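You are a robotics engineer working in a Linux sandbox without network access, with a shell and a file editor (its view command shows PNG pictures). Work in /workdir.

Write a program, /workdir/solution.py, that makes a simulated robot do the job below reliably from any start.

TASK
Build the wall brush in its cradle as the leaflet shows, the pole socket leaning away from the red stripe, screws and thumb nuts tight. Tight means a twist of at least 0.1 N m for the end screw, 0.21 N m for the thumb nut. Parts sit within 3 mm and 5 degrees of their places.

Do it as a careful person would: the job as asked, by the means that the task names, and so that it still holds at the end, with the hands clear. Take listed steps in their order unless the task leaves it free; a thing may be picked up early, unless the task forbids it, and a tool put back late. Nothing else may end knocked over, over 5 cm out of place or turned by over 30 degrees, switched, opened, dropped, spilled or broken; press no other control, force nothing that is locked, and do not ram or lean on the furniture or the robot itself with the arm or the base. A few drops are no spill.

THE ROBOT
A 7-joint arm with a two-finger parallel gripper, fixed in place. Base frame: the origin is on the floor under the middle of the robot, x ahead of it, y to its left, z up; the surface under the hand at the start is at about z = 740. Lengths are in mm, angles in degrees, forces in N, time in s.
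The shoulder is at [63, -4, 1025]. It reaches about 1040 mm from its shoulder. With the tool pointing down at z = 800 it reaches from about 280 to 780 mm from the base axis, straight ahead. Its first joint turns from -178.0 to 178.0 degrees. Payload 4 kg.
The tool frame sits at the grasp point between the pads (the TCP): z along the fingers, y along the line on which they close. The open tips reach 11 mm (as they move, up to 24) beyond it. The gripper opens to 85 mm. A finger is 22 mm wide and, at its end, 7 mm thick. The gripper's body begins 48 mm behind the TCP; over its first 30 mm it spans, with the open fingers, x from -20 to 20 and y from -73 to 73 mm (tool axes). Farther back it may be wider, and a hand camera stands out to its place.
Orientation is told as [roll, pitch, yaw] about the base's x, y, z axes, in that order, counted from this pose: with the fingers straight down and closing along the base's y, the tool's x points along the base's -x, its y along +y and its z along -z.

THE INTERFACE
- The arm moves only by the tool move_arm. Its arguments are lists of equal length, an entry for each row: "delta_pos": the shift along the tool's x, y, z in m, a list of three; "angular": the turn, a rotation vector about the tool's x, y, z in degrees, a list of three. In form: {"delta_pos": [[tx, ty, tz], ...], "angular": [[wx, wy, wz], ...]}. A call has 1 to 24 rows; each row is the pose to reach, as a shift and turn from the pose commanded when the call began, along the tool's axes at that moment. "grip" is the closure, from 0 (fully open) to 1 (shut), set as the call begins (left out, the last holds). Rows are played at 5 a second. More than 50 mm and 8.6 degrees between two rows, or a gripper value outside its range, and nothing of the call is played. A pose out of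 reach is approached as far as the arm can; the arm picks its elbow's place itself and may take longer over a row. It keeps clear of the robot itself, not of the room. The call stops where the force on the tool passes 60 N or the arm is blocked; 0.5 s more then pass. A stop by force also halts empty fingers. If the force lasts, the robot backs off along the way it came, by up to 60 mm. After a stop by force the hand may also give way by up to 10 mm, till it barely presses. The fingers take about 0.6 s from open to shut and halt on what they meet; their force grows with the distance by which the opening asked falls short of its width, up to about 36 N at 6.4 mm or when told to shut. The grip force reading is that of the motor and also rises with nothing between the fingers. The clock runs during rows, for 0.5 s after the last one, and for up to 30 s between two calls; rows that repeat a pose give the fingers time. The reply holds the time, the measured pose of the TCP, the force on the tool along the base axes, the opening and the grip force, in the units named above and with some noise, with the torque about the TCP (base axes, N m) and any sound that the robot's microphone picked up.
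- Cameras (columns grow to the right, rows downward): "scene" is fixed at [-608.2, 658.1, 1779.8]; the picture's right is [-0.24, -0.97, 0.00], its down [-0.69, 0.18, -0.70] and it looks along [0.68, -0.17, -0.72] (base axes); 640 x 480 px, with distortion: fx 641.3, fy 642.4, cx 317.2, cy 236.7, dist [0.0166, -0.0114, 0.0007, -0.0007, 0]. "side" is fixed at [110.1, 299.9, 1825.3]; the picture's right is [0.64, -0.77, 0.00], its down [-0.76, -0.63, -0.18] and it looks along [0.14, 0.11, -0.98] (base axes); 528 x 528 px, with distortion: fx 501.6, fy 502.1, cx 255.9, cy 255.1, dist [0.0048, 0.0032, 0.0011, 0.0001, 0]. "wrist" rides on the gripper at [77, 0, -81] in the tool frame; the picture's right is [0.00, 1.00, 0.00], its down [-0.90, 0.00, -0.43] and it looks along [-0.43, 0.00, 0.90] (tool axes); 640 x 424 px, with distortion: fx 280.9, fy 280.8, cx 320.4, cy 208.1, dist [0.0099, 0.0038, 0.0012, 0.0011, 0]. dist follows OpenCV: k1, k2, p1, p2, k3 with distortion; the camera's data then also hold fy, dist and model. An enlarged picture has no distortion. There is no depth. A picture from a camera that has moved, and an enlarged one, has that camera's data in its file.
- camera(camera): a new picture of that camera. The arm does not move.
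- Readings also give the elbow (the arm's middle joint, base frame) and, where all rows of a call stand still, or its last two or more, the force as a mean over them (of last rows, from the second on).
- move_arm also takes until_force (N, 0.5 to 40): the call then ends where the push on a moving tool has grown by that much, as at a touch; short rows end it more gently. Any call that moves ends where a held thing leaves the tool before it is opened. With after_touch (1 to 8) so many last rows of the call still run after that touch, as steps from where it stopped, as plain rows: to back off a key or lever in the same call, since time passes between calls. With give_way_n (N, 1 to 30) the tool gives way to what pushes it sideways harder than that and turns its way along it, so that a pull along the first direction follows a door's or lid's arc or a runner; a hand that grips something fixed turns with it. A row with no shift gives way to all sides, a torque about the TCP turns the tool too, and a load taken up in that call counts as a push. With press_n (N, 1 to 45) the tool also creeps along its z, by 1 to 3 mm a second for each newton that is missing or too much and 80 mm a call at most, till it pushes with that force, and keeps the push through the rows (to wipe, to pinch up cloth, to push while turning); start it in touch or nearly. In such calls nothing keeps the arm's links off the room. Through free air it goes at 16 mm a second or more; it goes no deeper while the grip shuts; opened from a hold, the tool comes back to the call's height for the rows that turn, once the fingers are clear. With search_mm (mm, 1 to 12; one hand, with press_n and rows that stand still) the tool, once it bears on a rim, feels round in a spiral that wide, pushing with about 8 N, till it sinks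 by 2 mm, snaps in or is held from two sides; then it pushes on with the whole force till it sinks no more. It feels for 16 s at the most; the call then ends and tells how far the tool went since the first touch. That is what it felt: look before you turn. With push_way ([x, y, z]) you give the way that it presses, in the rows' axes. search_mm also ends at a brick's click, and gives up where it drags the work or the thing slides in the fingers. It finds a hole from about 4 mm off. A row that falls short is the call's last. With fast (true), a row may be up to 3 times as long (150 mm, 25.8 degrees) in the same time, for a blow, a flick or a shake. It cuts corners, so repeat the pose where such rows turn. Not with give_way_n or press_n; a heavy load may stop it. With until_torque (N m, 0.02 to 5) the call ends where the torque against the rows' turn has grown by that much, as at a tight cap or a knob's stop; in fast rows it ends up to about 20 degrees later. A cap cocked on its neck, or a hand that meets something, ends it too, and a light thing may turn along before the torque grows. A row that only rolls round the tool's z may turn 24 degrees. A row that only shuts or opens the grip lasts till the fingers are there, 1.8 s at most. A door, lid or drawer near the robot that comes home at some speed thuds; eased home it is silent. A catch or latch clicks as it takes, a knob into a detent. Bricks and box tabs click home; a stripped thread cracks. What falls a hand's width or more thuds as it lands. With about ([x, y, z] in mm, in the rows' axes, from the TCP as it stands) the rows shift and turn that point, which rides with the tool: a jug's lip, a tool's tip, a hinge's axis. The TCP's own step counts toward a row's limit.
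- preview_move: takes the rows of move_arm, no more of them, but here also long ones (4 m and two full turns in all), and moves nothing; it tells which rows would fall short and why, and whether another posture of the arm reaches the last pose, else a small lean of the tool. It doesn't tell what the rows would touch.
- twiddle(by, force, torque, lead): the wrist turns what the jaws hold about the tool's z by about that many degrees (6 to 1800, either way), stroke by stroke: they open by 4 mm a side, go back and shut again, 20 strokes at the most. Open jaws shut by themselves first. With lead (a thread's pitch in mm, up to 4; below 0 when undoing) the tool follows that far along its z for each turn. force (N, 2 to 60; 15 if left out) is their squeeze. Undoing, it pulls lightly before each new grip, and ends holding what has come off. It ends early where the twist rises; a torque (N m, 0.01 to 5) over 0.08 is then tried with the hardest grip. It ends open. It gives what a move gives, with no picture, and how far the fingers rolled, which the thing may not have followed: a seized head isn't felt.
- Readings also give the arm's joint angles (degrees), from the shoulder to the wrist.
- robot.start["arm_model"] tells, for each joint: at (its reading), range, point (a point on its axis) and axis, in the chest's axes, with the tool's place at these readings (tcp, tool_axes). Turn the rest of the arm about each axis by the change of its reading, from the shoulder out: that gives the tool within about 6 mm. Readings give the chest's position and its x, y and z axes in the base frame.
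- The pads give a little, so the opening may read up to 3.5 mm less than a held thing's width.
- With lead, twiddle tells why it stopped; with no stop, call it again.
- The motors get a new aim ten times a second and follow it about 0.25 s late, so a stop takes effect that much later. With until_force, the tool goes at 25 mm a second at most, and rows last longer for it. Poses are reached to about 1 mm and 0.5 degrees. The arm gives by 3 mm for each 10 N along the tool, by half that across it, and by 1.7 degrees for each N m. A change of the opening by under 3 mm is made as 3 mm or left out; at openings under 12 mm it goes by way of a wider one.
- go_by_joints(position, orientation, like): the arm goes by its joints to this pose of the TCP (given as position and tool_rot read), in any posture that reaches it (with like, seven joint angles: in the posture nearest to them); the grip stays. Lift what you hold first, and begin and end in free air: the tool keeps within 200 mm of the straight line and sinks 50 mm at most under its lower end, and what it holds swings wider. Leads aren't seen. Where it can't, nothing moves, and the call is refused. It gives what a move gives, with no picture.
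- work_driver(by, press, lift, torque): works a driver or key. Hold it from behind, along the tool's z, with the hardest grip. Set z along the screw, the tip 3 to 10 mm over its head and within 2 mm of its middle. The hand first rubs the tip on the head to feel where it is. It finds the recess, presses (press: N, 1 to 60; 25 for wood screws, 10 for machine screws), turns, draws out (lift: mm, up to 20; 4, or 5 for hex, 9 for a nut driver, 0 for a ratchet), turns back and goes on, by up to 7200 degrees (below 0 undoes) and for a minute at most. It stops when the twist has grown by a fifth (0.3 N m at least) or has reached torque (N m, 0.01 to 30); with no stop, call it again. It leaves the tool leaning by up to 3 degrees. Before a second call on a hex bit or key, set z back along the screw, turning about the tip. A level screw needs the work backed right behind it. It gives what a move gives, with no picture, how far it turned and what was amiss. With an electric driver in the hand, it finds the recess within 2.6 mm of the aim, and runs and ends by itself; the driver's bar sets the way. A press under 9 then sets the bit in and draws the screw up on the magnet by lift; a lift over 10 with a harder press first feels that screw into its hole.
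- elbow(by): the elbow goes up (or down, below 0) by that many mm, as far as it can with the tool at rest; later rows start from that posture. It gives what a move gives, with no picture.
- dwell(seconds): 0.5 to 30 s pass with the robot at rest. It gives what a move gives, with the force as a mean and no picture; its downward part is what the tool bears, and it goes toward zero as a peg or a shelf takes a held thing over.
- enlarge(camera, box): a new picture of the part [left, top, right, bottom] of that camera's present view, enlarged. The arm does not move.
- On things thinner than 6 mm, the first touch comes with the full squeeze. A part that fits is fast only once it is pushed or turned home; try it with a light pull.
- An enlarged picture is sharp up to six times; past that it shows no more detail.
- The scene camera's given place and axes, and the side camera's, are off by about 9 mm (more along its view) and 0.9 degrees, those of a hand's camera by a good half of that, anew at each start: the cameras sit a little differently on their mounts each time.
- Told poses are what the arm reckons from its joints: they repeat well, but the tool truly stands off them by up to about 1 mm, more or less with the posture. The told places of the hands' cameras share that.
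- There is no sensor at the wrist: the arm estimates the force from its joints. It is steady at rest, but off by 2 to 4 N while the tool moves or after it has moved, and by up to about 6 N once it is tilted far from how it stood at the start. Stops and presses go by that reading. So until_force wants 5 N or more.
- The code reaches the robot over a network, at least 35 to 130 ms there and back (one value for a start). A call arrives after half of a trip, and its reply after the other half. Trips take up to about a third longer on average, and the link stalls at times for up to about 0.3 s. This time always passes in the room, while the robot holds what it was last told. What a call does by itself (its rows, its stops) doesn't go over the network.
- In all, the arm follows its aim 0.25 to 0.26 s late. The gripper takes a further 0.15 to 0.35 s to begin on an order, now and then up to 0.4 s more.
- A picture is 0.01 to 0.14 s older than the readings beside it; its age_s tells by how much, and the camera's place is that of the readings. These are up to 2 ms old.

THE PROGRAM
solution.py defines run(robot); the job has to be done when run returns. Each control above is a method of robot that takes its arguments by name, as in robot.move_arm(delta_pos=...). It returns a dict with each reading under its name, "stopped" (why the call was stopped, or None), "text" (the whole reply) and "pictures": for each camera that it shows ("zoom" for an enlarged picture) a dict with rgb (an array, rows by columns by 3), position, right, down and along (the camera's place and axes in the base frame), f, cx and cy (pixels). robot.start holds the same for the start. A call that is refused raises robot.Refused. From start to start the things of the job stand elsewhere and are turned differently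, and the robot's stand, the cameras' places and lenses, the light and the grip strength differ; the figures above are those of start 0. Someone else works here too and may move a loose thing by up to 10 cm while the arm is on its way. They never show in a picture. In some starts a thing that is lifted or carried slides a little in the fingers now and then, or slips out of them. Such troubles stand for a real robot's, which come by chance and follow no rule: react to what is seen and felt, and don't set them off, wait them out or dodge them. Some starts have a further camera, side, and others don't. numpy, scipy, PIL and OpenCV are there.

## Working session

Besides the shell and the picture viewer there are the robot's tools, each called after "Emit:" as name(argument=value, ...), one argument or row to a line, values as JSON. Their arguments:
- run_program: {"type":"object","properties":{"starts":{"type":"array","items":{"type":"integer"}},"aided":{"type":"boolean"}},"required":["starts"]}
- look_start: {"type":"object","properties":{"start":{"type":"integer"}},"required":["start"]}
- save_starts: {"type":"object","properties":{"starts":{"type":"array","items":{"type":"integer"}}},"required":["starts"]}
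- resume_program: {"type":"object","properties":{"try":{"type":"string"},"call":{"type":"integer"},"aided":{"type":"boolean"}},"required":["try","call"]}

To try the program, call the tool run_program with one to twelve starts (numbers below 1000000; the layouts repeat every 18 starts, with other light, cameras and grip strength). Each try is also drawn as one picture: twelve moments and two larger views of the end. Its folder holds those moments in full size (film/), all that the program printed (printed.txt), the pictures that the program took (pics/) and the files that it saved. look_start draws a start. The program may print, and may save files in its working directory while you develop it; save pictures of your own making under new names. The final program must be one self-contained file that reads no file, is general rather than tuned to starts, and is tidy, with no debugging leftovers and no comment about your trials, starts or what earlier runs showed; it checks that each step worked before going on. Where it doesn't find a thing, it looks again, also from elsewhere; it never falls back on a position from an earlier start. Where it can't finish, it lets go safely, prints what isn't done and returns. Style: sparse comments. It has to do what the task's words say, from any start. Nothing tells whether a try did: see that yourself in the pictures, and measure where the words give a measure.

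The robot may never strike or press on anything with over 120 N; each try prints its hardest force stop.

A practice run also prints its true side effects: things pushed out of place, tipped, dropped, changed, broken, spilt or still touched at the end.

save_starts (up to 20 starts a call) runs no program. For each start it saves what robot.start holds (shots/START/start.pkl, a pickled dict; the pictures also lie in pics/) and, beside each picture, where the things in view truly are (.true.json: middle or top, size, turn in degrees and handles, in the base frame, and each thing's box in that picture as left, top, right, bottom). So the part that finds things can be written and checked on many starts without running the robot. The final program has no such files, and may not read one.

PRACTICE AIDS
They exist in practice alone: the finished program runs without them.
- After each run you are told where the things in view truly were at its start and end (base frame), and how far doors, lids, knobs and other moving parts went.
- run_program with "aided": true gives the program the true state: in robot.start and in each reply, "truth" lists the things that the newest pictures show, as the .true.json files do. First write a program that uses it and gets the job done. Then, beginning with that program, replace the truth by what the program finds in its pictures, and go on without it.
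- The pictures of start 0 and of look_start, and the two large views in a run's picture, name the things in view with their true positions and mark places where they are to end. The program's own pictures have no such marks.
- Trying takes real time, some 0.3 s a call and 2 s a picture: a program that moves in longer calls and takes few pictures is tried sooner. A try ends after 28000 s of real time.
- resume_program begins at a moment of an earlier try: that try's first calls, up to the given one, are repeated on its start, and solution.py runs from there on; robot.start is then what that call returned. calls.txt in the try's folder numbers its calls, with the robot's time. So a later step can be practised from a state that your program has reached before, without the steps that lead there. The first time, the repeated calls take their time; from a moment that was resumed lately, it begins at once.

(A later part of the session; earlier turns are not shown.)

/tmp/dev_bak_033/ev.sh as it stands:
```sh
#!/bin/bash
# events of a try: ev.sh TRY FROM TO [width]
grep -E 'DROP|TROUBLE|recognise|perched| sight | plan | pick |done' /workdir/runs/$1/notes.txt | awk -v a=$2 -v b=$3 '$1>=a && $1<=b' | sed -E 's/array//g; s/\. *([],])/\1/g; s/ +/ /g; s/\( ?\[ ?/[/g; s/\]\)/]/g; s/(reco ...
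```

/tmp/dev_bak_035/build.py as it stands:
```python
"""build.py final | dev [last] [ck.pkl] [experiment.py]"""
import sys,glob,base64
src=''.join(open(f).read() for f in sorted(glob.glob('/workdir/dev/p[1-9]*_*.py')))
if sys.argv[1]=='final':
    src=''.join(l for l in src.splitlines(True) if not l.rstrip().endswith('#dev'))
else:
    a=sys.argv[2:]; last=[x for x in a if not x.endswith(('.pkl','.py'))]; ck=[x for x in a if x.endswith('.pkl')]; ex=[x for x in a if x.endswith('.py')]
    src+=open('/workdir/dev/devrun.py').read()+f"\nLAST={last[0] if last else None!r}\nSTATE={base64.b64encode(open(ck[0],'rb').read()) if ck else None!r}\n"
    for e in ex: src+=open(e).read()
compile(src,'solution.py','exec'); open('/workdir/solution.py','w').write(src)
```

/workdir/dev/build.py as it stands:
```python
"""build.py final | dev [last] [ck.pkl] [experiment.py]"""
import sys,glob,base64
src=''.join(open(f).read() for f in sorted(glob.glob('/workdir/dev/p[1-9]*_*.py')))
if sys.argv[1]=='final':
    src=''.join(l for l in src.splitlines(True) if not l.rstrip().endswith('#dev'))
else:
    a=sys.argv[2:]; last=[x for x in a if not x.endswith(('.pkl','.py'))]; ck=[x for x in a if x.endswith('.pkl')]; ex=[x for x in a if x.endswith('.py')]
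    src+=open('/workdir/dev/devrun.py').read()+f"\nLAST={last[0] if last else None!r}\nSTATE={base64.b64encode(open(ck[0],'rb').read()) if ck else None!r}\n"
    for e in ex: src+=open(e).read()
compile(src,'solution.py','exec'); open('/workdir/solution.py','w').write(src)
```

```bash
cd /workdir; python3 dev/build.py dev dev/sab.py && tail -5 solution.py && cat dev/devrun.py && wc -l solution.py
```

```text
        gb=job.get_bearings
        def gb2(): gb(); job.things.remove([t for t in job.things if t.shape is SCREW][-1])
        job.get_bearings=gb2
    job.build()
MODES={(194.7, 416.8): 3, (227.6, 399.2): 0, (136.5, 419.6): 2, (434.8, 203.8): 1, (325.2, 325.2): 4, (67.5, 369.9): 3, (159.3, 431.3): 0, (326.6, 324.5): 2, (358.7, 288.0): 1, (433.3, 154.4): 3, (408.7, 218.8): 0, (522.2, -149.6): 2}


import pickle, base64, time, traceback
np.set_printoptions(suppress=True, precision=1, linewidth=200)
NM={'brush frame':FRAME,'brush back':BACK,'vinyl bristle block':WHITE,'concrete bristle block':BLACK,'grout bristle block':YELLOW,'pole socket':SOCKET,'thumb nut':NUT,'tool block':TOOL_BLOCK,'end screw':SCREW,'frame rest':REST,'screw block':SCREW_BLOCK,'leaflet':LEAFLET,'cross screwdriver':DRIVER}
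SHAPES={s.name:s for s in list(NM.values())+[CRADLE,HEAD]}
SHAPES.update({f'{k.name}#{i}':s for k in list(SHAPES.values()) for i,s in enumerate(k.fallen)})
KEY={v:k for k,v in SHAPES.items()}
DEV=dict(n=0,truth=[],log=[],shown=0)
def err(shape,pose):
    pose=pose@shape.rest; shape=shape.kind
    c=[t for t in DEV['truth'] if NM.get(t['name']) is shape]
    if not c: return ''
    pts=skin(shape.boxes,50); mid=apply(pose,(pts.min(0)+pts.max(0))/2)
    t=min(c,key=lambda t:norm(mid-t['centre']))
    return f"[true {np.array(t['centre'])-mid} y{wrap(t['yaw']-heading(pose),shape.period or 1e-9):.0f} t{t['tilt']}]"
def note(*a,show=None):
    line=f"{DEV['n']} "+' '.join(f'{x:.2f}' if isinstance(x,(float,np.floating)) else str(x) for x in a)
    open('notes.txt','a').write(line+'\n')
    if a[0]=='TROUBLE':
        DEV['troubles']=DEV.get('troubles',0)+1
        if DEV['troubles']>=globals().get('MAXT',6): raise Halt
    if show:
        v,sh,T=show; im=np.clip(v.colours[...,::-1],0,255).astype(np.uint8).copy()
        for p in v.project(apply(T,contour(v,sh,T)[0])):
            if abs(p).max()<5000: cv2.circle(im,(int(round(p[0]*16)),int(round(p[1]*16))),10,(0,255,0),-1,cv2.LINE_AA,4)
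        cv2.imwrite(f"fit_{DEV['n']:04d}_{a[0]}.jpg",im)
class Proxy:
    def __init__(s,robot): s._r=robot; s.clock=0; s.start=robot.start; s.Refused=robot.Refused
    def __getattr__(s,name):
        f=getattr(s._r,name)
        def g(**k):
            DEV['n']+=1; DEV['made']=DEV.get('made',0)+1
            if DEV['made']>globals().get('MAXC',1250): raise Halt
            r=f(**k); s.clock=r.get('clock') or s.clock
            if r.get('position') is not None: open('moves.txt','a').write(f"{DEV['n']} {name} {len(k.get('delta_pos',[]))} {np.array(k.get('delta_pos',[[0]])[-1])*1000} {np.array(k.get('angular',[[0]])[-1])} -> {r['position']} {r['tool_rot']} F{r['contact_force']} M{r.get('moment')} w{r['gripper_width']} q{r['joint angles']} {r['stopped'] or ''}\n")
            if r.get('truth') and r.get('pictures'): DEV['truth']=r['truth']
            if name not in('move_arm','enlarge','elbow') and (name!='twiddle' or r['stopped']): note(name,k,r['text'][:900].replace('\n',' | '))
            elif r.get('stopped') and 'until_force' not in k: note('stopped',r['stopped'])
            for l in r['text'].split('\n'):
                if 'sound' in l or 'thud' in l or 'click' in l: note('sound',l[:200])
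            return r
        return g
def dump(job,i):
    st=dict(v2=1,i=i,n=DEV['n'],things=[(KEY[t.shape],t.pose,t.built) for t in job.things],error=job.eye.error,balance=job.eye.balance,
            outline=job.outline,level=job.level,middle=getattr(job,'middle',0),asked=job.arm.asked,load=job.arm.load,
            held=job.things.index(job.held) if job.held else None,in_hand=job.in_hand,tight=job.tight,reply={k:v for k,v in job.arm.reply.items() if k not in('pictures','truth')},
            start={k:(v if k!='pictures' else {'wrist':dict(v['wrist'],rgb=v['wrist']['rgb'].shape)}) for k,v in job.arm.robot.start.items() if k!='truth'})
    pickle.dump(st,open(f"ck_{DEV['n']:04d}_{i}.pkl",'wb'))
def restore(robot,st):
    now=robot.start; s=st['start']; s['pictures']['wrist']['rgb']=np.zeros(s['pictures']['wrist']['rgb'],np.uint8)
    robot.start=s; job=Job(robot)
    job.arm.read(now if now.get('position') is not None else st.get('reply',{})); job.tight=st.get('tight',set())
    job.things=[Thing(SHAPES[n],p,b) for n,p,b in st['things']]; job.cradle=job.things[0]
    job.eye.error,job.eye.balance,job.outline,job.level,job.middle,job.unknown=st['error'],st['balance'],st['outline'],st['level'],st['middle'],0.0
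    job.arm.asked,job.arm.load,job.in_hand=st['asked'],st['load'],st['in_hand']; job.held=None if st['held'] is None else job.things[st['held']]
    if 'v2' not in st:
        m=job.eye.told_mount.copy(); m[:3,3]=76.9,0,-81.5; b=TOOL_DOWN[:3,:3]@(job.eye.told_mount-m)[:3,3]
        job.eye.error=inv(job.eye.told_mount)@m@job.eye.error
        for t in job.things: t.pose=shift(*-b)@t.pose
    DEV['n']=st['n']; return job
class Halt(BaseException): pass
def stepped(job,name):
    note('== done',name,job.arm.robot.clock,round(time.process_time())); DEV['i']=DEV.get('i',0)+1; dump(job,DEV['i'])
    if name==LAST: raise Halt
def run(robot):
    robot=Proxy(robot)
    if STATE: st=pickle.loads(base64.b64decode(STATE)); job=restore(robot,st); DEV['i']=st['i']
    else: job=Job(robot)
    DEV['job']=job
    try: experiment(job) if 'experiment' in globals() else job.build()
    except Halt: pass
    left=[step[0] for step in job.steps_left()]; note('END',left[:2]); print('Not done: '+left[0] if left else 'The brush is built.')
2198 solution.py
```

Emit:
run_program(
  starts=[110,113,116,118,121,123,124,90,94,93,96,97],
  aided=true,
)

```text
start 110: the program ran to its end; ended at 1707 s after 726 calls; force stops 0; side effects: none; picture: runs/036_start110/film.png
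truly, at the start (base frame, mm): brush frame middle [375.0, 327.0, 758.0], turned -46.0 degrees; vinyl bristle block middle [187.0, 451.0, 764.0], turned 76.0 degrees; concrete bristle block middle [219.0, 528.0, 764.0], turned 63.0 degrees; grout bristle block middle [180.0, 625.0, 764.0], turned -88.0 degrees; concrete bristle block middle [304.0, 591.0, 764.0], turned 63.0 degrees; vinyl bristle block middle [384.0, 652.0, 764.0], turned 101.0 degrees; brush back middle [541.0, 507.0, 758.0], turned -42.0 degrees; pole socket middle [785.0, 342.0, 788.0], turned 68.0 degrees; end screw middle [654.0, 501.0, 744.0], turned 77.0 degrees; thumb nut middle [344.0, 253.0, 749.0], turned -137.0 degrees; end screw middle [487.0, 148.0, 744.0], turned 41.0 degrees; thumb nut middle [540.0, 194.0, 749.0], turned 126.0 degrees; frame rest middle [375.0, 327.0, 746.0], turned -46.0 degrees
truly, at the end (base frame, mm): brush frame middle [471.0, 399.0, 786.0], turned -45.0 degrees; vinyl bristle block middle [537.0, 331.0, 778.0], turned -45.0 degrees; concrete bristle block middle [504.0, 365.0, 778.0], turned -46.0 degrees; grout bristle block middle [470.0, 399.0, 778.0], turned 135.0 degrees; concrete bristle block middle [436.0, 433.0, 778.0], turned -46.0 degrees; vinyl bristle block middle [403.0, 468.0, 778.0], turned -46.0 degrees; brush back middle [470.0, 400.0, 810.0], turned -46.0 degrees; pole socket middle [480.0, 411.0, 855.0], turned -46.0 degrees; end screw middle [375.0, 496.0, 798.0], turned 106.0 degrees; thumb nut middle [432.0, 438.0, 824.0], turned -170.0 degrees; end screw middle [566.0, 302.0, 798.0], turned 110.0 degrees; thumb nut middle [508.0, 361.0, 824.0], turned -108.0 degrees; frame rest middle [375.0, 327.0, 746.0], turned -46.0 degrees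; screw block middle [622.0, 198.0, 749.0], turned -45.0 degrees; leaflet middle [640.0, 701.0, 873.0], turned -46.0 degrees; cross screwdriver middle [667.0, 16.0, 841.0], turned 72.0 degrees
The brush is built.

start 113: the program ran to its end; ended at 1788 s after 769 calls; force stops 0; side effects: none; picture: runs/036_start113/film.png
truly, at the start (base frame, mm): brush frame middle [325.0, 412.0, 757.0], turned 122.0 degrees; vinyl bristle block middle [68.0, 643.0, 764.0], turned 150.0 degrees; concrete bristle block middle [157.0, 553.0, 764.0], turned 117.0 degrees; grout bristle block middle [336.0, 664.0, 764.0], turned 52.0 degrees; concrete bristle block middle [524.0, 666.0, 764.0], turned 165.0 degrees; vinyl bristle block middle [246.0, 704.0, 764.0], turned -99.0 degrees; brush back middle [519.0, 573.0, 758.0], turned 135.0 degrees; pole socket middle [772.0, 427.0, 788.0], turned 179.0 degrees; end screw middle [521.0, 253.0, 744.0], turned -3.0 degrees; thumb nut middle [542.0, 173.0, 749.0], turned 71.0 degrees; end screw middle [436.0, 259.0, 744.0], turned 28.0 degrees; thumb nut middle [574.0, 228.0, 749.0], turned -37.0 degrees; frame rest middle [354.0, 387.0, 746.0], turned -32.0 degrees; screw block middle [622.0, 269.0, 749.0], turned -45.0 degrees
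truly, at the end (base frame, mm): brush frame middle [470.0, 471.0, 786.0], turned -45.0 degrees; vinyl bristle block middle [537.0, 402.0, 778.0], turned 134.0 degrees; concrete bristle block middle [503.0, 437.0, 778.0], turned -46.0 degrees; grout bristle block middle [470.0, 471.0, 778.0], turned 135.0 degrees; concrete bristle block middle [436.0, 505.0, 778.0], turned 135.0 degrees; vinyl bristle block middle [402.0, 539.0, 778.0], turned 135.0 degrees; brush back middle [469.0, 471.0, 810.0], turned -46.0 degrees; pole socket middle [479.0, 482.0, 855.0], turned -46.0 degrees; end screw middle [374.0, 567.0, 798.0], turned 128.0 degrees; thumb nut middle [507.0, 432.0, 824.0], turned -174.0 degrees; end screw middle [565.0, 374.0, 798.0], turned 98.0 degrees; thumb nut middle [431.0, 509.0, 824.0], turned -67.0 degrees; frame rest middle [354.0, 387.0, 746.0], turned -32.0 degrees; screw block middle [622.0, 269.0, 749.0], turned -45.0 degrees; cross screwdriver middle [675.0, 145.0, 841.0], turned 67.0 degrees; leaflet middle [649.0, 791.0, 873.0], turned -50.0 degrees
The brush is built.

start 116: the program ran to its end; ended at 1791 s after 783 calls; force stops 0; side effects: none; picture: runs/036_start116/film.png
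truly, at the start (base frame, mm): brush frame middle [259.0, 294.0, 754.0], turned -45.0 degrees; vinyl bristle block middle [288.0, 668.0, 764.0], turned -117.0 degrees; concrete bristle block middle [125.0, 539.0, 764.0], turned 174.0 degrees; grout bristle block middle [175.0, 478.0, 764.0], turned -11.0 degrees; concrete bristle block middle [212.0, 715.0, 764.0], turned 171.0 degrees; vinyl bristle block middle [24.0, 632.0, 764.0], turned 99.0 degrees; brush back middle [435.0, 526.0, 758.0], turned -47.0 degrees; pole socket middle [595.0, 306.0, 788.0], turned 126.0 degrees; end screw middle [440.0, 606.0, 744.0], turned -103.0 degrees; thumb nut middle [489.0, 165.0, 749.0], turned -14.0 degrees; end screw middle [491.0, 39.0, 744.0], turned -167.0 degrees; thumb nut middle [289.0, 412.0, 749.0], turned 137.0 degrees; cross screwdriver middle [613.0, 80.0, 841.0], turned 18.0 degrees; screw block middle [516.0, 233.0, 749.0], turned -45.0 degrees; frame rest middle [272.0, 343.0, 746.0], turned -45.0 degrees; tool block middle [614.0, 80.0, 775.0], turned 18.0 degrees
truly, at the end (base frame, mm): brush frame middle [364.0, 435.0, 786.0], turned -45.0 degrees; vinyl bristle block middle [297.0, 503.0, 778.0], turned 134.0 degrees; concrete bristle block middle [331.0, 469.0, 778.0], turned 135.0 degrees; grout bristle block middle [365.0, 435.0, 778.0], turned -45.0 degrees; concrete bristle block middle [398.0, 401.0, 778.0], turned 134.0 degrees; vinyl bristle block middle [431.0, 366.0, 778.0], turned -46.0 degrees; brush back middle [364.0, 435.0, 810.0], turned 134.0 degrees; pole socket middle [374.0, 446.0, 855.0], turned -46.0 degrees; end screw middle [269.0, 531.0, 798.0], turned 122.0 degrees; thumb nut middle [401.0, 397.0, 824.0], turned 115.0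 degrees; end screw middle [460.0, 338.0, 798.0], turned 128.0 degrees; thumb nut middle [326.0, 474.0, 824.0], turned -88.0 degrees; frame rest middle [272.0, 343.0, 746.0], turned -45.0 degrees; screw block middle [516.0, 233.0, 749.0], turned -45.0 degrees; leaflet middle [660.0, 651.0, 873.0], turned -38.0 degrees; cross screwdriver middle [614.0, 79.0, 841.0], turned 19.0 degrees
The brush is built.

start 118: the program ran to its end; ended at 1715 s after 753 calls; force stops 0; side effects: none; picture: runs/036_start118/film.png
truly, at the start (base frame, mm): brush frame middle [337.0, 385.0, 758.0], turned -49.0 degrees; vinyl bristle block middle [225.0, 802.0, 764.0], turned -160.0 degrees; concrete bristle block middle [161.0, 685.0, 764.0], turned 130.0 degrees; grout bristle block middle [429.0, 527.0, 764.0], turned -56.0 degrees; concrete bristle block middle [335.0, 678.0, 764.0], turned -104.0 degrees; vinyl bristle block middle [227.0, 636.0, 764.0], turned -17.0 degrees; brush back middle [541.0, 547.0, 758.0], turned -36.0 degrees; pole socket middle [774.0, 415.0, 788.0], turned 105.0 degrees; end screw middle [447.0, 171.0, 744.0], turned -113.0 degrees; thumb nut middle [574.0, 99.0, 749.0], turned 61.0 degrees; end screw middle [390.0, 224.0, 744.0], turned -133.0 degrees; thumb nut middle [478.0, 218.0, 749.0], turned -63.0 degrees; frame rest middle [337.0, 385.0, 746.0], turned -49.0 degrees; screw block middle [552.0, 269.0, 749.0], turned -45.0 degrees
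truly, at the end (base frame, mm): brush frame middle [399.0, 471.0, 786.0], turned -45.0 degrees; vinyl bristle block middle [467.0, 403.0, 778.0], turned 135.0 degrees; concrete bristle block middle [433.0, 436.0, 778.0], turned 135.0 degrees; grout bristle block middle [399.0, 470.0, 778.0], turned 135.0 degrees; concrete bristle block middle [364.0, 504.0, 778.0], turned 135.0 degrees; vinyl bristle block middle [331.0, 538.0, 778.0], turned -45.0 degrees; brush back middle [399.0, 469.0, 810.0], turned -45.0 degrees; pole socket middle [409.0, 479.0, 855.0], turned -45.0 degrees; end screw middle [496.0, 375.0, 798.0], turned 84.0 degrees; thumb nut middle [437.0, 431.0, 824.0], turned -82.0 degrees; end screw middle [302.0, 566.0, 798.0], turned 113.0 degrees; thumb nut middle [360.0, 507.0, 824.0], turned -88.0 degrees; frame rest middle [337.0, 385.0, 746.0], turned -49.0 degrees; screw block middle [552.0, 269.0, 749.0], turned -45.0 degrees; cross screwdriver middle [642.0, 186.0, 841.0], turned 39.0 degrees; leaflet middle [577.0, 774.0, 873.0], turned -44.0 degrees
The brush is built.

start 121: the program ran to its end; ended at 1785 s after 753 calls; force stops 0; side effects: none; picture: runs/036_start121/film.png
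truly, at the start (base frame, mm): brush frame middle [386.0, 250.0, 758.0], turned -40.0 degrees; vinyl bristle block middle [237.0, 386.0, 764.0], turned -108.0 degrees; concrete bristle block middle [136.0, 536.0, 764.0], turned 42.0 degrees; grout bristle block middle [477.0, 651.0, 764.0], turned 90.0 degrees; concrete bristle block middle [296.0, 606.0, 764.0], turned 38.0 degrees; vinyl bristle block middle [411.0, 584.0, 764.0], turned 75.0 degrees; brush back middle [566.0, 408.0, 758.0], turned -54.0 degrees; pole socket middle [770.0, 105.0, 788.0], turned -157.0 degrees; end screw middle [517.0, 89.0, 744.0], turned -85.0 degrees; thumb nut middle [746.0, 236.0, 749.0], turned 179.0 degrees; end screw middle [663.0, 31.0, 744.0], turned -130.0 degrees; thumb nut middle [363.0, 156.0, 749.0], turned 147.0 degrees; frame rest middle [386.0, 250.0, 746.0], turned -40.0 degrees; screw block middle [622.0, 127.0, 749.0], turned -45.0 degrees; leaflet middle [758.0, 509.0, 873.0], turned -45.0 degrees; cross screwdriver middle [676.0, -54.0, 841.0], turned 53.0 degrees
truly, at the end (base frame, mm): brush frame middle [470.0, 329.0, 786.0], turned -45.0 degrees; vinyl bristle block middle [403.0, 397.0, 778.0], turned 135.0 degrees; concrete bristle block middle [503.0, 295.0, 778.0], turned -45.0 degrees; grout bristle block middle [470.0, 329.0, 778.0], turned -45.0 degrees; concrete bristle block middle [436.0, 364.0, 778.0], turned -46.0 degrees; vinyl bristle block middle [537.0, 261.0, 778.0], turned 134.0 degrees; brush back middle [470.0, 328.0, 810.0], turned 134.0 degrees; pole socket middle [481.0, 338.0, 855.0], turned -46.0 degrees; end screw middle [374.0, 426.0, 798.0], turned 175.0 degrees; thumb nut middle [508.0, 289.0, 824.0], turned -79.0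 degrees; end screw middle [566.0, 232.0, 798.0], turned -144.0 degrees; thumb nut middle [433.0, 367.0, 824.0], turned 134.0 degrees; frame rest middle [386.0, 250.0, 746.0], turned -40.0 degrees; screw block middle [622.0, 127.0, 749.0], turned -45.0 degrees; leaflet middle [758.0, 509.0, 873.0], turned -45.0 degrees; cross screwdriver middle [676.0, -55.0, 841.0], turned 54.0 degrees
The brush is built.

start 123: the program ran to its end; ended at 1749 s after 776 calls; force stops 0; side effects: none; picture: runs/036_start123/film.png
truly, at the start (base frame, mm): brush frame middle [363.0, 334.0, 758.0], turned -41.0 degrees; vinyl bristle block middle [422.0, 704.0, 764.0], turned -21.0 degrees; concrete bristle block middle [355.0, 550.0, 764.0], turned -49.0 degrees; grout bristle block middle [211.0, 526.0, 764.0], turned -175.0 degrees; concrete bristle block middle [233.0, 701.0, 764.0], turned 63.0 degrees; vinyl bristle block middle [337.0, 649.0, 764.0], turned 151.0 degrees; brush back middle [565.0, 530.0, 758.0], turned -36.0 degrees; pole socket middle [700.0, 329.0, 788.0], turned -112.0 degrees; end screw middle [474.0, 503.0, 744.0], turned 164.0 degrees; thumb nut middle [587.0, 379.0, 749.0], turned 58.0 degrees; end screw middle [822.0, 214.0, 744.0], turned -33.0 degrees; thumb nut middle [560.0, 113.0, 749.0], turned 145.0 degrees; frame rest middle [378.0, 308.0, 746.0], turned -45.0 degrees; screw block middle [622.0, 198.0, 749.0], turned -45.0 degrees; cross screwdriver middle [701.0, 134.0, 841.0], turned 47.0 degrees
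truly, at the end (base frame, mm): brush frame middle [471.0, 399.0, 786.0], turned -45.0 degrees; vinyl bristle block middle [537.0, 331.0, 778.0], turned -45.0 degrees; concrete bristle block middle [436.0, 433.0, 778.0], turned -46.0 degrees; grout bristle block middle [470.0, 399.0, 778.0], turned 134.0 degrees; concrete bristle block middle [504.0, 365.0, 778.0], turned -45.0 degrees; vinyl bristle block middle [403.0, 468.0, 778.0], turned 134.0 degrees; brush back middle [470.0, 400.0, 810.0], turned -46.0 degrees; pole socket middle [481.0, 412.0, 855.0], turned -46.0 degrees; end screw middle [375.0, 496.0, 798.0], turned 140.0 degrees; thumb nut middle [432.0, 439.0, 824.0], turned 1.0 degrees; end screw middle [566.0, 302.0, 798.0], turned 88.0 degrees; thumb nut middle [507.0, 361.0, 824.0], turned -85.0 degrees; frame rest middle [378.0, 308.0, 746.0], turned -45.0 degrees; screw block middle [622.0, 198.0, 749.0], turned -45.0 degrees; cross screwdriver middle [701.0, 134.0, 841.0], turned 47.0 degrees; leaflet middle [707.0, 648.0, 873.0], turned -41.0 degrees
The brush is built.

start 124: the program ran to its end; ended at 1730 s after 754 calls; force stops 0; side effects: none; picture: runs/036_start124/film.png
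truly, at the start (base frame, mm): brush frame middle [250.0, 385.0, 758.0], turned 125.0 degrees; vinyl bristle block middle [62.0, 592.0, 764.0], turned 56.0 degrees; concrete bristle block middle [-9.0, 749.0, 764.0], turned 137.0 degrees; grout bristle block middle [101.0, 532.0, 764.0], turned -146.0 degrees; concrete bristle block middle [264.0, 707.0, 764.0], turned -166.0 degrees; vinyl bristle block middle [198.0, 815.0, 764.0], turned -58.0 degrees; brush back middle [475.0, 552.0, 758.0], turned 133.0 degrees; pole socket middle [614.0, 322.0, 788.0], turned -46.0 degrees; end screw middle [434.0, 180.0, 744.0], turned -175.0 degrees; thumb nut middle [606.0, 230.0, 749.0], turned -54.0 degrees; end screw middle [339.0, 207.0, 744.0], turned -111.0 degrees; thumb nut middle [638.0, 445.0, 749.0], turned -40.0 degrees; frame rest middle [237.0, 378.0, 746.0], turned -45.0 degrees; screw block middle [481.0, 269.0, 749.0], turned -45.0 degrees; cross screwdriver middle [580.0, 134.0, 841.0], turned 44.0 degrees
truly, at the end (base frame, mm): brush frame middle [328.0, 471.0, 786.0], turned -45.0 degrees; vinyl bristle block middle [261.0, 539.0, 778.0], turned -46.0 degrees; concrete bristle block middle [362.0, 436.0, 778.0], turned 135.0 degrees; grout bristle block middle [328.0, 470.0, 778.0], turned 135.0 degrees; concrete bristle block middle [295.0, 504.0, 778.0], turned 135.0 degrees; vinyl bristle block middle [395.0, 402.0, 778.0], turned 135.0 degrees; brush back middle [328.0, 470.0, 810.0], turned -46.0 degrees; pole socket middle [340.0, 480.0, 855.0], turned -46.0 degrees; end screw middle [424.0, 374.0, 798.0], turned 150.0 degrees; thumb nut middle [366.0, 431.0, 824.0], turned 31.0 degrees; end screw middle [233.0, 567.0, 798.0], turned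 85.0 degrees; thumb nut middle [291.0, 508.0, 824.0], turned 111.0 degrees; frame rest middle [237.0, 378.0, 746.0], turned -45.0 degrees; screw block middle [481.0, 269.0, 749.0], turned -45.0 degrees; leaflet middle [581.0, 737.0, 873.0], turned -50.0 degrees; cross screwdriver middle [579.0, 134.0, 841.0], turned 64.0 degrees
The brush is built.

start 90: the program ran to its end; ended at 657 s after 375 calls; force stops 0; side effects: none; picture: runs/036_start90/film.png
truly, at the start (base frame, mm): brush frame middle [269.0, 416.0, 756.0], turned -97.0 degrees; vinyl bristle block middle [109.0, 766.0, 764.0], turned -71.0 degrees; concrete bristle block middle [152.0, 620.0, 764.0], turned 30.0 degrees; grout bristle block middle [74.0, 546.0, 764.0], turned -140.0 degrees; concrete bristle block middle [70.0, 640.0, 764.0], turned -22.0 degrees; vinyl bristle block middle [269.0, 762.0, 764.0], turned -131.0 degrees; brush back middle [448.0, 543.0, 758.0], turned -29.0 degrees; pole socket middle [657.0, 241.0, 788.0], turned 66.0 degrees; end screw middle [378.0, 308.0, 744.0], turned 86.0 degrees; thumb nut middle [424.0, 222.0, 749.0], turned -158.0 degrees; end screw middle [504.0, 199.0, 744.0], turned -138.0 degrees; thumb nut middle [402.0, 162.0, 749.0], turned 50.0 degrees; frame rest middle [237.0, 378.0, 746.0], turned -45.0 degrees
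truly, at the end (base frame, mm): brush frame middle [329.0, 471.0, 786.0], turned -45.0 degrees; vinyl bristle block middle [396.0, 402.0, 778.0], turned -45.0 degrees; concrete bristle block middle [363.0, 436.0, 778.0], turned 135.0 degrees; grout bristle block middle [329.0, 471.0, 778.0], turned 135.0 degrees; concrete bristle block middle [295.0, 505.0, 778.0], turned -45.0 degrees; vinyl bristle block middle [262.0, 538.0, 778.0], turned 135.0 degrees; brush back middle [329.0, 469.0, 810.0], turned -45.0 degrees; pole socket middle [657.0, 241.0, 788.0], turned 66.0 degrees; end screw middle [233.0, 567.0, 803.0], turned -164.0 degrees; thumb nut middle [424.0, 222.0, 749.0], turned -158.0 degrees; end screw middle [425.0, 374.0, 803.0], turned 148.0 degrees; thumb nut middle [402.0, 162.0, 749.0], turned 50.0 degrees; tool block middle [556.0, 122.0, 775.0], turned 50.0 degrees; cross screwdriver middle [585.0, 184.0, 752.0], turned -119.0 degrees; screw block middle [481.0, 269.0, 749.0], turned -45.0 degrees
the black block at -48 mm: it slipped from the fingers
tightening the screw at 136 mm: it slipped from the fingers
tightening the screw at 136 mm: the fallen screwdriver cannot be reached
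tightening the screw at 136 mm: the fallen screwdriver cannot be reached
tightening the screw at 136 mm: the fallen screwdriver cannot be reached
tightening the screw at 136 mm: the fallen screwdriver cannot be reached
tightening the screw at 136 mm: the fallen screwdriver cannot be reached
Not done: tightening the screw at 136 mm

start 94: the program ran to its end; ended at 945 s after 540 calls; force stops 0; side effects: none; picture: runs/036_start94/film.png
truly, at the start (base frame, mm): brush frame middle [420.0, 307.0, 758.0], turned -33.0 degrees; vinyl bristle block middle [173.0, 561.0, 764.0], turned 37.0 degrees; concrete bristle block middle [63.0, 616.0, 764.0], turned -72.0 degrees; grout bristle block middle [265.0, 451.0, 764.0], turned 41.0 degrees; concrete bristle block middle [298.0, 724.0, 764.0], turned 109.0 degrees; vinyl bristle block middle [388.0, 639.0, 764.0], turned -22.0 degrees; brush back middle [601.0, 421.0, 758.0], turned -63.0 degrees; pole socket middle [828.0, 336.0, 788.0], turned -122.0 degrees; end screw middle [495.0, 120.0, 744.0], turned -157.0 degrees; thumb nut middle [324.0, 274.0, 749.0], turned 148.0 degrees; end screw middle [756.0, 207.0, 744.0], turned -82.0 degrees; thumb nut middle [403.0, 185.0, 749.0], turned -76.0 degrees; frame rest middle [378.0, 308.0, 746.0], turned -45.0 degrees; cross screwdriver middle [658.0, 27.0, 841.0], turned 65.0 degrees; screw block middle [622.0, 198.0, 749.0], turned -45.0 degrees; tool block middle [658.0, 28.0, 775.0], turned 65.0 degrees
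truly, at the end (base frame, mm): brush frame middle [471.0, 400.0, 786.0], turned -45.0 degrees; vinyl bristle block middle [538.0, 332.0, 778.0], turned -45.0 degrees; concrete bristle block middle [505.0, 366.0, 778.0], turned 134.0 degrees; grout bristle block middle [471.0, 400.0, 778.0], turned -45.0 degrees; concrete bristle block middle [437.0, 434.0, 778.0], turned -45.0 degrees; vinyl bristle block middle [404.0, 468.0, 778.0], turned -45.0 degrees; brush back middle [472.0, 400.0, 810.0], turned 135.0 degrees; pole socket middle [482.0, 410.0, 855.0], turned -46.0 degrees; end screw middle [375.0, 496.0, 803.0], turned 156.0 degrees; thumb nut middle [434.0, 438.0, 831.0], turned 68.0 degrees; end screw middle [567.0, 303.0, 803.0], turned 121.0 degrees; thumb nut middle [510.0, 362.0, 831.0], turned 4.0 degrees; frame rest middle [378.0, 308.0, 746.0], turned -45.0 degrees; screw block middle [622.0, 198.0, 749.0], turned -45.0 degrees; leaflet middle [706.0, 627.0, 873.0], turned -55.0 degrees; cross screwdriver middle [658.0, 27.0, 841.0], turned 65.0 degrees
the white block at -96 mm: it slipped from the fingers
the black block at -48 mm: it slipped from the fingers
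the black block at 48 mm: it slipped from the fingers
the white block at 96 mm: it slipped from the fingers
the socket: it slipped from the fingers
The brush is built.

start 93: the program ran to its end; ended at 758 s after 444 calls; force stops 0; side effects: none; picture: runs/036_start93/film.png
truly, at the start (base frame, mm): brush frame middle [399.0, 253.0, 758.0], turned -42.0 degrees; vinyl bristle block middle [309.0, 567.0, 764.0], turned -18.0 degrees; concrete bristle block middle [183.0, 538.0, 764.0], turned 14.0 degrees; grout bristle block middle [180.0, 687.0, 764.0], turned 157.0 degrees; concrete bristle block middle [315.0, 660.0, 764.0], turned 100.0 degrees; vinyl bristle block middle [270.0, 465.0, 764.0], turned -119.0 degrees; brush back middle [532.0, 466.0, 758.0], turned -46.0 degrees; pole socket middle [843.0, 345.0, 788.0], turned 44.0 degrees; end screw middle [435.0, 306.0, 744.0], turned -121.0 degrees; thumb nut middle [589.0, 133.0, 749.0], turned 78.0 degrees; end screw middle [712.0, 223.0, 744.0], turned 124.0 degrees; thumb nut middle [699.0, 312.0, 749.0], turned 125.0 degrees
truly, at the end (base frame, mm): brush frame middle [471.0, 400.0, 786.0], turned -45.0 degrees; vinyl bristle block middle [539.0, 332.0, 778.0], turned -45.0 degrees; concrete bristle block middle [505.0, 366.0, 778.0], turned -45.0 degrees; grout bristle block middle [470.0, 401.0, 778.0], turned 135.0 degrees; concrete bristle block middle [437.0, 434.0, 778.0], turned -45.0 degrees; vinyl bristle block middle [403.0, 468.0, 778.0], turned 135.0 degrees; brush back middle [472.0, 400.0, 810.0], turned 135.0 degrees; pole socket middle [483.0, 410.0, 855.0], turned -46.0 degrees; end screw middle [560.0, 304.0, 820.0], turned -57.0 degrees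; thumb nut middle [434.0, 439.0, 824.0], turned 40.0 degrees; end screw middle [374.0, 496.0, 803.0], turned 21.0 degrees; thumb nut middle [816.0, 346.0, 748.0], turned -13.0 degrees; screw block middle [622.0, 198.0, 749.0], turned -45.0 degrees; cross screwdriver middle [707.0, 74.0, 841.0], turned 55.0 degrees; tool block middle [708.0, 75.0, 775.0], turned 55.0 degrees; leaflet middle [686.0, 650.0, 873.0], turned -51.0 degrees
the screw at -136 mm: it slipped from the fingers
the screw at 136 mm: it slipped from the fingers
the socket: it slipped from the fingers
the thumb nut at -54 mm: it slipped from the fingers
the thumb nut at 54 mm: it slipped from the fingers
the thumb nut at 54 mm: the fallen thumb nut cannot be reached
the thumb nut at 54 mm: the fallen thumb nut cannot be reached
the thumb nut at 54 mm: the fallen thumb nut cannot be reached
the thumb nut at 54 mm: the fallen thumb nut cannot be reached
the thumb nut at 54 mm: the fallen thumb nut cannot be reached
Not done: the thumb nut at 54 mm

start 96: the program ran to its end; ended at 867 s after 500 calls; force stops 0; side effects: none; picture: runs/036_start96/film.png
truly, at the start (base frame, mm): brush frame middle [272.0, 343.0, 758.0], turned -45.0 degrees; vinyl bristle block middle [171.0, 549.0, 764.0], turned 115.0 degrees; concrete bristle block middle [272.0, 441.0, 764.0], turned 146.0 degrees; grout bristle block middle [112.0, 804.0, 764.0], turned -151.0 degrees; concrete bristle block middle [-52.0, 635.0, 764.0], turned 164.0 degrees; vinyl bristle block middle [88.0, 526.0, 764.0], turned -91.0 degrees; brush back middle [471.0, 514.0, 758.0], turned -59.0 degrees; pole socket middle [631.0, 326.0, 788.0], turned 9.0 degrees; end screw middle [518.0, 77.0, 744.0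], turned -66.0 degrees; thumb nut middle [194.0, 330.0, 749.0], turned 115.0 degrees; end screw middle [485.0, 135.0, 744.0], turned 67.0 degrees; thumb nut middle [440.0, 237.0, 749.0], turned -118.0 degrees; frame rest middle [272.0, 343.0, 746.0], turned -45.0 degrees; screw block middle [516.0, 233.0, 749.0], turned -45.0 degrees; cross screwdriver middle [644.0, 103.0, 841.0], turned 13.0 degrees
truly, at the end (base frame, mm): brush frame middle [364.0, 435.0, 786.0], turned 135.0 degrees; vinyl bristle block middle [296.0, 502.0, 778.0], turned -45.0 degrees; concrete bristle block middle [329.0, 469.0, 778.0], turned -44.0 degrees; grout bristle block middle [364.0, 435.0, 778.0], turned 135.0 degrees; concrete bristle block middle [398.0, 402.0, 778.0], turned 135.0 degrees; vinyl bristle block middle [432.0, 368.0, 778.0], turned 135.0 degrees; brush back middle [364.0, 434.0, 810.0], turned 135.0 degrees; pole socket middle [375.0, 445.0, 855.0], turned -45.0 degrees; end screw middle [267.0, 531.0, 803.0], turned 161.0 degrees; thumb nut middle [326.0, 472.0, 831.0], turned -148.0 degrees; end screw middle [460.0, 340.0, 803.0], turned 125.0 degrees; thumb nut middle [347.0, 325.0, 754.0], turned -75.0 degrees; screw block middle [516.0, 233.0, 749.0], turned -45.0 degrees; frame rest middle [272.0, 343.0, 746.0], turned -45.0 degrees; cross screwdriver middle [644.0, 103.0, 841.0], turned 13.0 degrees; tool block middle [645.0, 103.0, 775.0], turned 13.0 degrees
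the black block at -48 mm: the fingers met something at the black block
the thumb nut at -54 mm: it slipped from the fingers
the thumb nut at 54 mm: it slipped from the fingers
the thumb nut at 54 mm: the fallen thumb nut cannot be reached
the thumb nut at 54 mm: the fallen thumb nut cannot be reached
the thumb nut at 54 mm: the fallen thumb nut cannot be reached
the thumb nut at 54 mm: the fallen thumb nut cannot be reached
the thumb nut at 54 mm: the fallen thumb nut cannot be reached
Not done: the thumb nut at 54 mm

start 97: the program ran to its end; ended at 1164 s after 662 calls; force stops 0; side effects: none; picture: runs/036_start97/film.png
truly, at the start (base frame, mm): brush frame middle [327.0, 211.0, 752.0], turned 134.0 degrees; vinyl bristle block middle [222.0, 550.0, 764.0], turned 137.0 degrees; concrete bristle block middle [330.0, 533.0, 764.0], turned -129.0 degrees; grout bristle block middle [369.0, 653.0, 764.0], turned -56.0 degrees; concrete bristle block middle [118.0, 496.0, 764.0], turned -84.0 degrees; vinyl bristle block middle [301.0, 607.0, 764.0], turned 26.0 degrees; brush back middle [520.0, 438.0, 758.0], turned 118.0 degrees; pole socket middle [787.0, 172.0, 788.0], turned -125.0 degrees; end screw middle [704.0, 327.0, 744.0], turned 161.0 degrees; thumb nut middle [478.0, 72.0, 749.0], turned 48.0 degrees; end screw middle [545.0, 49.0, 744.0], turned -127.0 degrees; thumb nut middle [677.0, 227.0, 749.0], turned 58.0 degrees
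truly, at the end (base frame, mm): brush frame middle [471.0, 329.0, 786.0], turned -45.0 degrees; vinyl bristle block middle [539.0, 261.0, 778.0], turned -45.0 degrees; concrete bristle block middle [505.0, 295.0, 778.0], turned 135.0 degrees; grout bristle block middle [471.0, 330.0, 778.0], turned 135.0 degrees; concrete bristle block middle [437.0, 364.0, 778.0], turned 135.0 degrees; vinyl bristle block middle [403.0, 398.0, 778.0], turned -45.0 degrees; brush back middle [472.0, 330.0, 810.0], turned -45.0 degrees; pole socket middle [787.0, 172.0, 788.0], turned -125.0 degrees; end screw middle [375.0, 425.0, 803.0], turned 126.0 degrees; thumb nut middle [478.0, 72.0, 749.0], turned 48.0 degrees; end screw middle [567.0, 233.0, 798.0], turned 63.0 degrees; thumb nut middle [684.0, 220.0, 749.0], turned 88.0 degrees; cross screwdriver middle [726.0, 48.0, 822.0], turned 152.0 degrees; tool block middle [708.0, 12.0, 775.0], turned 65.0 degrees
the black block at -48 mm: it slipped from the fingers
tightening the screw at 136 mm: it slipped from the fingers
tightening the screw at 136 mm: it slipped from the fingers
putting the screwdriver back: the screwdriver did not go home
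recovering: the screwdriver did not go home
recovering: the screwdriver does not stand in its block
Not done: putting the screwdriver back
```

```bash
cd /workdir; cat dev/n.sh dev/ev.sh; for s in 110 113 116 118 121 123 124; do echo "== $s"; grep -c . runs/036_start$s/notes.txt; grep -E "TROUBLE|stopped|sound|END" runs/036_start$s/notes.txt | cut -c1-160 | head -20; done
```

```text
#!/bin/bash
# short view of a try's notes: n.sh TRY [width] [max lines]
sed -E 's/\| (gripper_force|joint angles|elbow|chest position|chest axes|clock|tool_rot): [^|]*//g; s/stopped in row [0-9]+: the force o/F/; s/; the commanded pose is now the measured one//' /workdir/runs/$1/notes.txt | cut -c1-${2:-170} | head -${3:-400}
#!/bin/bash
# events of a try: ev.sh TRY FROM TO [width]
grep -E 'DROP|TROUBLE|ranked|chart (fallen )?(black|screw |screwd)| drag |on back|FLIP| sight | plan | pick |done' /workdir/runs/$1/notes.txt | awk -v a=$2 -v b=$3 '$1>=a && $1<=b' | sed -E 's/array//g; s/np.float64//g; s/\. *([],])/\1/g; s/ +/ /g; s/\( ?\[ ?/[/g; s/\]\)/]/g; s/\(\(([-0-9.]+)\)/(\1/g; s/ranked ([a-z_]+ \[[^)]*\)(, [^)]*\))?)[^t]*/\1 /; s/(plan [a-z ]+\([0-9]+).*/\1/; s/(pick [a-z ]+[0-9.]+).*/\1/; s/(sight [a-z ]+[-0-9.]+) \[[^]]*\]/\1/; s/, /,/g; s/fallen/f./' | cut -c1-${4:-150}
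== 110
257
74 lower white block stopped in row 12: the force o [-0.8 -0.3  1.8] [ 0.  -0.1  4.3  0.1  0.1  0.3]
97 lower black block stopped in row 10: the force o [-0.4 -0.7  1.1] [ 0.7  0.4  4.8  0.2 -0.3  0.1]
142 lower black block stopped in row 8: the force on [ 0.6 -0.8  1.4] [ 0.2 -0.2  5.5  0.   0.1  0.2]
166 lower white block stopped in row 9: the force on [-1.  -0.8  0.9] [ 0.3  0.5  5.   0.2 -0.1  0.1]
186 lower back stopped in row 9: the force on [-0.3 -1.9  1.5] [-0.3  0.5  5.1  0.1  0.8  0.1]
187 stopped stopped in row 2: it sank and bears again, or is held from two sides; the commanded pose is now the measured one
187 feel clock: 317.1 | position: [469.4, 403.4, 814.8] | tool_rot: [ stopped in row 2: it sank and bears again, or is held from two sides; the commanded pose i
628 twiddle {'by': 75.0, 'force': 45, 'torque': 0.32, 'lead': 1.25} clock: 1292.4 | position: [431.3, 439.6, 845.4] | tool_rot: [0.0, 0.2, 178.2] | contact_forc
630 twiddle {'by': 75.0, 'force': 45, 'torque': 0.32, 'lead': 1.25} clock: 1306.4 | position: [430.4, 439.7, 844.2] | tool_rot: [0.0, 0.1, 177.5] | contact_forc
717 twiddle {'by': 75.0, 'force': 45, 'torque': 0.32, 'lead': 1.25} clock: 1669.3 | position: [505.6, 363.0, 845.6] | tool_rot: [0.0, -0.1, -31.7] | contact_for
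719 twiddle {'by': 75.0, 'force': 45, 'torque': 0.32, 'lead': 1.25} clock: 1682.6 | position: [506.0, 362.2, 845.5] | tool_rot: [0.1, 0.0, -33.0] | contact_forc
726 END []
== 113
273
75 lower white block stopped in row 10: the force o [ 0.  -1.7  0.7] [-0.2  0.9  4.4  0.1 -0.2 -0.2]
114 lower black block stopped in row 9: the force on [ 0.2 -0.5  0.6] [-0.  -0.3  5.8  0.1  0.  -0. ]
137 lower yellow block stopped in row 11: the force o [-0.2 -0.5  0.9] [-0.1  0.3  4.5 -0.  -0.1  0.1]
164 lower black block stopped in row 8: the force on [-0.3  0.1  0.6] [-0.3  0.3  6.2  0.3 -0.1 -0.2]
189 lower white block stopped in row 9: the force on [-0.2 -1.   0.7] [-0.6  0.3  6.1  0.3  0.3  0. ]
671 twiddle {'by': 75.0, 'force': 45, 'torque': 0.32, 'lead': 1.25} clock: 1388.4 | position: [431.1, 509.5, 844.8] | tool_rot: [-0.1, -0.2, 159.6] | contact_fo
673 twiddle {'by': 75.0, 'force': 45, 'torque': 0.32, 'lead': 1.25} clock: 1402.1 | position: [430.5, 509.9, 845.0] | tool_rot: [0.1, -0.2, -174.2] | contact_fo
760 twiddle {'by': 75.0, 'force': 45, 'torque': 0.32, 'lead': 1.25} clock: 1759.6 | position: [505.3, 433.4, 844.4] | tool_rot: [-0.1, -0.2, -36.3] | contact_fo
762 twiddle {'by': 75.0, 'force': 45, 'torque': 0.32, 'lead': 1.25} clock: 1773.6 | position: [505.5, 433.3, 844.9] | tool_rot: [0.0, -0.1, -41.2] | contact_for
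769 END []
== 116
269
65 lower frame stopped in row 13: the force o [0.2 0.5 2.7] [ 0.2 -0.5 -0.  -0.  -0.1  0.2]
88 lower white block stopped in row 9: the force on [ 1.  -0.6  1.6] [-0.9 -0.4  4.8  0.   0.1  0.3]
113 lower black block stopped in row 9: the force on [-0.6  0.3  2.3] [ 0.   0.5  5.6  0.1  0.1 -0. ]
137 lower yellow block stopped in row 8: the force on [0.4 0.1 1.7] [ 0.2  0.7  5.8  0.1 -0.  -0.3]
152 lower black block stopped in row 12: the force o [0.5 0.1 1.9] [ 0.   0.9  0.7  0.3  0.1 -0. ]
174 lower black block stopped in row 8: the force on [0.2 0.1 3.2] [-0.4 -0.   5.2 -0.1  0.2 -0.2]
200 lower white block stopped in row 8: the force on [1.6 0.4 2. ] [-0.   0.2  5.3  0.3 -0.1  0.1]
682 twiddle {'by': 75.0, 'force': 45, 'torque': 0.32, 'lead': 1.25} clock: 1381.8 | position: [324.7, 474.4, 845.3] | tool_rot: [-0.1, 0.1, 167.5] | contact_for
684 twiddle {'by': 75.0, 'force': 45, 'torque': 0.32, 'lead': 1.25} clock: 1397.1 | position: [324.7, 475.0, 844.8] | tool_rot: [-0.1, 0.0, 166.1] | contact_for
774 twiddle {'by': 75.0, 'force': 45, 'torque': 0.32, 'lead': 1.25} clock: 1760.6 | position: [400.1, 397.9, 845.3] | tool_rot: [0.0, 0.0, -49.2] | contact_forc
776 twiddle {'by': 75.0, 'force': 45, 'torque': 0.32, 'lead': 1.25} clock: 1775.3 | position: [399.4, 398.2, 844.5] | tool_rot: [0.2, 0.2, -51.3] | contact_forc
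783 END []
== 118
265
82 lower white block stopped in row 12: the force o [-0.2 -0.4 -0.4] [-0.2 -0.3  4.5 -0.1  0.4  0. ]
105 lower black block stopped in row 9: the force on [-0.7  0.3  0. ] [ 0.1  0.2  5.   0.3 -0.2  0.1]
129 lower yellow block stopped in row 11: the force o [-0.8  0.6  1.4] [-0.3  0.4  3.8  0.   0.1 -0.2]
152 lower black block stopped in row 9: the force on [-0.8 -0.7  1.4] [-0.5  0.4  4.7 -0.3  0.1 -0.1]
193 lower white block stopped in row 11: the force o [ 0.5  0.5 -0.3] [-0.3  0.5  4.9  0.3 -0.   0.3]
585 lower thumb nut stopped in row 12: the force o [-0.7  0.1  0.3] [ 0.3 -0.5 -0.2 -0.2 -0.3  0.2]
648 twiddle {'by': 75.0, 'force': 45, 'torque': 0.32, 'lead': 1.25} clock: 1294.7 | position: [361.0, 507.3, 844.9] | tool_rot: [0.2, -0.2, 180.0] | contact_for
650 twiddle {'by': 75.0, 'force': 45, 'torque': 0.32, 'lead': 1.25} clock: 1308.3 | position: [361.3, 507.0, 845.1] | tool_rot: [0.1, 0.0, 174.7] | contact_forc
652 twiddle {'by': 30, 'force': 45, 'torque': 0.47, 'lead': 1.25} clock: 1323.4 | position: [361.1, 506.9, 845.1] | tool_rot: [0.0, 0.0, 165.4] | contact_force:
744 twiddle {'by': 75.0, 'force': 45, 'torque': 0.32, 'lead': 1.25} clock: 1680.2 | position: [437.0, 431.2, 844.7] | tool_rot: [0.1, 0.0, -32.5] | contact_forc
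746 twiddle {'by': 75.0, 'force': 45, 'torque': 0.32, 'lead': 1.25} clock: 1693.7 | position: [436.3, 430.9, 845.4] | tool_rot: [0.0, -0.1, -34.0] | contact_for
748 twiddle {'by': 30, 'force': 45, 'torque': 0.47, 'lead': 1.25} clock: 1707.5 | position: [437.5, 430.7, 844.1] | tool_rot: [-0.3, -0.2, -37.1] | contact_forc
753 END []
== 121
271
57 lower frame stopped in row 12: the force o [ 0.6 -1.3  2.2] [ 0.6  0.2 -0.1  0.3 -0.  -0.1]
80 lower white block stopped in row 9: the force on [0.3 0.3 1. ] [ 0.1  0.5  5.6  0.2 -0.2 -0.2]
111 lower black block stopped in row 8: the force on [-0.5 -0.2  0.2] [-0.4  0.5  5.7  0.4  0.   0.1]
134 lower yellow block stopped in row 10: the force o [-0.1 -1.6  1.1] [ 0.5  0.2  4.2 -0.2 -0.3  0.3]
161 lower black block stopped in row 8: the force on [0.4 0.4 0.1] [ 0.2  0.2  5.9  0.3 -0.2  0.3]
182 lower white block stopped in row 9: the force on [0.  0.6 1.4] [ 0.1 -0.1  4.9 -0.2 -0.1  0.3]
638 twiddle {'by': 75.0, 'force': 45, 'torque': 0.32, 'lead': 1.25} clock: 1327.9 | position: [431.8, 366.9, 845.3] | tool_rot: [0.1, -0.3, 178.9] | contact_for
642 twiddle {'by': 75.0, 'force': 45, 'torque': 0.32, 'lead': 1.25} clock: 1353.2 | position: [431.3, 366.8, 844.7] | tool_rot: [0.0, -0.4, 175.5] | contact_for
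644 twiddle {'by': 75.0, 'force': 45, 'torque': 0.32, 'lead': 1.25} clock: 1366.8 | position: [431.8, 366.7, 844.5] | tool_rot: [0.0, -0.1, 176.1] | contact_for
744 twiddle {'by': 75.0, 'force': 45, 'torque': 0.32, 'lead': 1.25} clock: 1754.8 | position: [507.1, 290.3, 845.7] | tool_rot: [0.1, 0.0, -35.5] | contact_forc
746 twiddle {'by': 75.0, 'force': 45, 'torque': 0.32, 'lead': 1.25} clock: 1768.7 | position: [507.2, 290.3, 845.5] | tool_rot: [0.1, -0.1, -36.6] | contact_for
753 END []
== 123
276
77 lower white block stopped in row 9: the force on [-0.4  1.1  1. ] [ 0.3  0.   5.9 -0.2 -0.1  0. ]
102 lower black block stopped in row 7: the force on [-0.3 -0.7  2.1] [-0.4  0.5  6.7  0.1 -0.1 -0. ]
136 lower yellow block stopped in row 7: the force on [-0.6  1.   3.2] [-0.1  0.4  6.3  0.   0.3 -0.1]
159 lower black block stopped in row 7: the force on [-0.5  0.4  2.1] [-0.1  0.1  7.   0.2 -0.1 -0.2]
200 lower white block stopped in row 8: the force on [0.6 0.6 1.8] [ 0.3 -0.1  6.2 -0.1 -0.1  0.1]
676 twiddle {'by': 75.0, 'force': 45, 'torque': 0.32, 'lead': 1.25} clock: 1354.4 | position: [431.1, 439.5, 844.1] | tool_rot: [0.0, -0.1, 167.4] | contact_for
678 twiddle {'by': 75.0, 'force': 45, 'torque': 0.32, 'lead': 1.25} clock: 1369.0 | position: [431.1, 440.4, 845.3] | tool_rot: [0.0, -0.2, 164.4] | contact_for
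767 twiddle {'by': 75.0, 'force': 45, 'torque': 0.32, 'lead': 1.25} clock: 1720.0 | position: [507.6, 362.2, 844.5] | tool_rot: [0.0, 0.4, -37.7] | contact_forc
769 twiddle {'by': 75.0, 'force': 45, 'torque': 0.32, 'lead': 1.25} clock: 1733.7 | position: [506.1, 363.1, 844.8] | tool_rot: [0.2, 0.2, -42.6] | contact_forc
776 END []
== 124
266
54 lower frame stopped in row 13: the force o [-0.2  1.2  1.2] [0.7 0.2 0.  0.1 0.2 0.3]
79 lower white block stopped in row 12: the force o [-1.7  1.3  0.4] [ 0.2 -0.2  4.8  0.1  0.1  0.3]
106 lower black block stopped in row 10: the force o [-1.3 -1.3  1.3] [-0.3 -0.4  5.5 -0.1  0.  -0.2]
134 lower yellow block stopped in row 9: the force on [-1.   0.4  0.3] [-0.   0.   4.9  0.2  0.  -0. ]
157 lower black block stopped in row 9: the force on [-1.7  1.4  0.3] [ 0.1 -0.   5.6  0.  -0.1 -0.1]
182 lower white block stopped in row 9: the force on [-2.   0.5  0.9] [-0.  -0.5  4.7 -0.1  0.3 -0.2]
206 lower back stopped in row 9: the force on [-0.1  0.7  0.7] [ 0.4  0.2  5.3  0.1 -0.5 -0.1]
207 stopped stopped in row 2: it sank and bears again, or is held from two sides; the commanded pose is now the measured one
207 feel clock: 338.4 | position: [330.8, 468.4, 814.1] | tool_rot: [ stopped in row 2: it sank and bears again, or is held from two sides; the commanded pose i
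656 twiddle {'by': 75.0, 'force': 45, 'torque': 0.32, 'lead': 1.25} clock: 1325.7 | position: [291.0, 508.2, 844.6] | tool_rot: [-0.1, 0.0, -22.0] | contact_for
658 twiddle {'by': 75.0, 'force': 45, 'torque': 0.32, 'lead': 1.25} clock: 1340.4 | position: [290.9, 508.1, 844.9] | tool_rot: [0.0, -0.1, 3.5] | contact_force
745 twiddle {'by': 75.0, 'force': 45, 'torque': 0.32, 'lead': 1.25} clock: 1699.6 | position: [366.2, 431.2, 844.9] | tool_rot: [-0.1, 0.1, -43.5] | contact_for
747 twiddle {'by': 75.0, 'force': 45, 'torque': 0.32, 'lead': 1.25} clock: 1714.8 | position: [366.4, 431.0, 844.9] | tool_rot: [0.0, 0.2, -46.5] | contact_forc
754 END []
```

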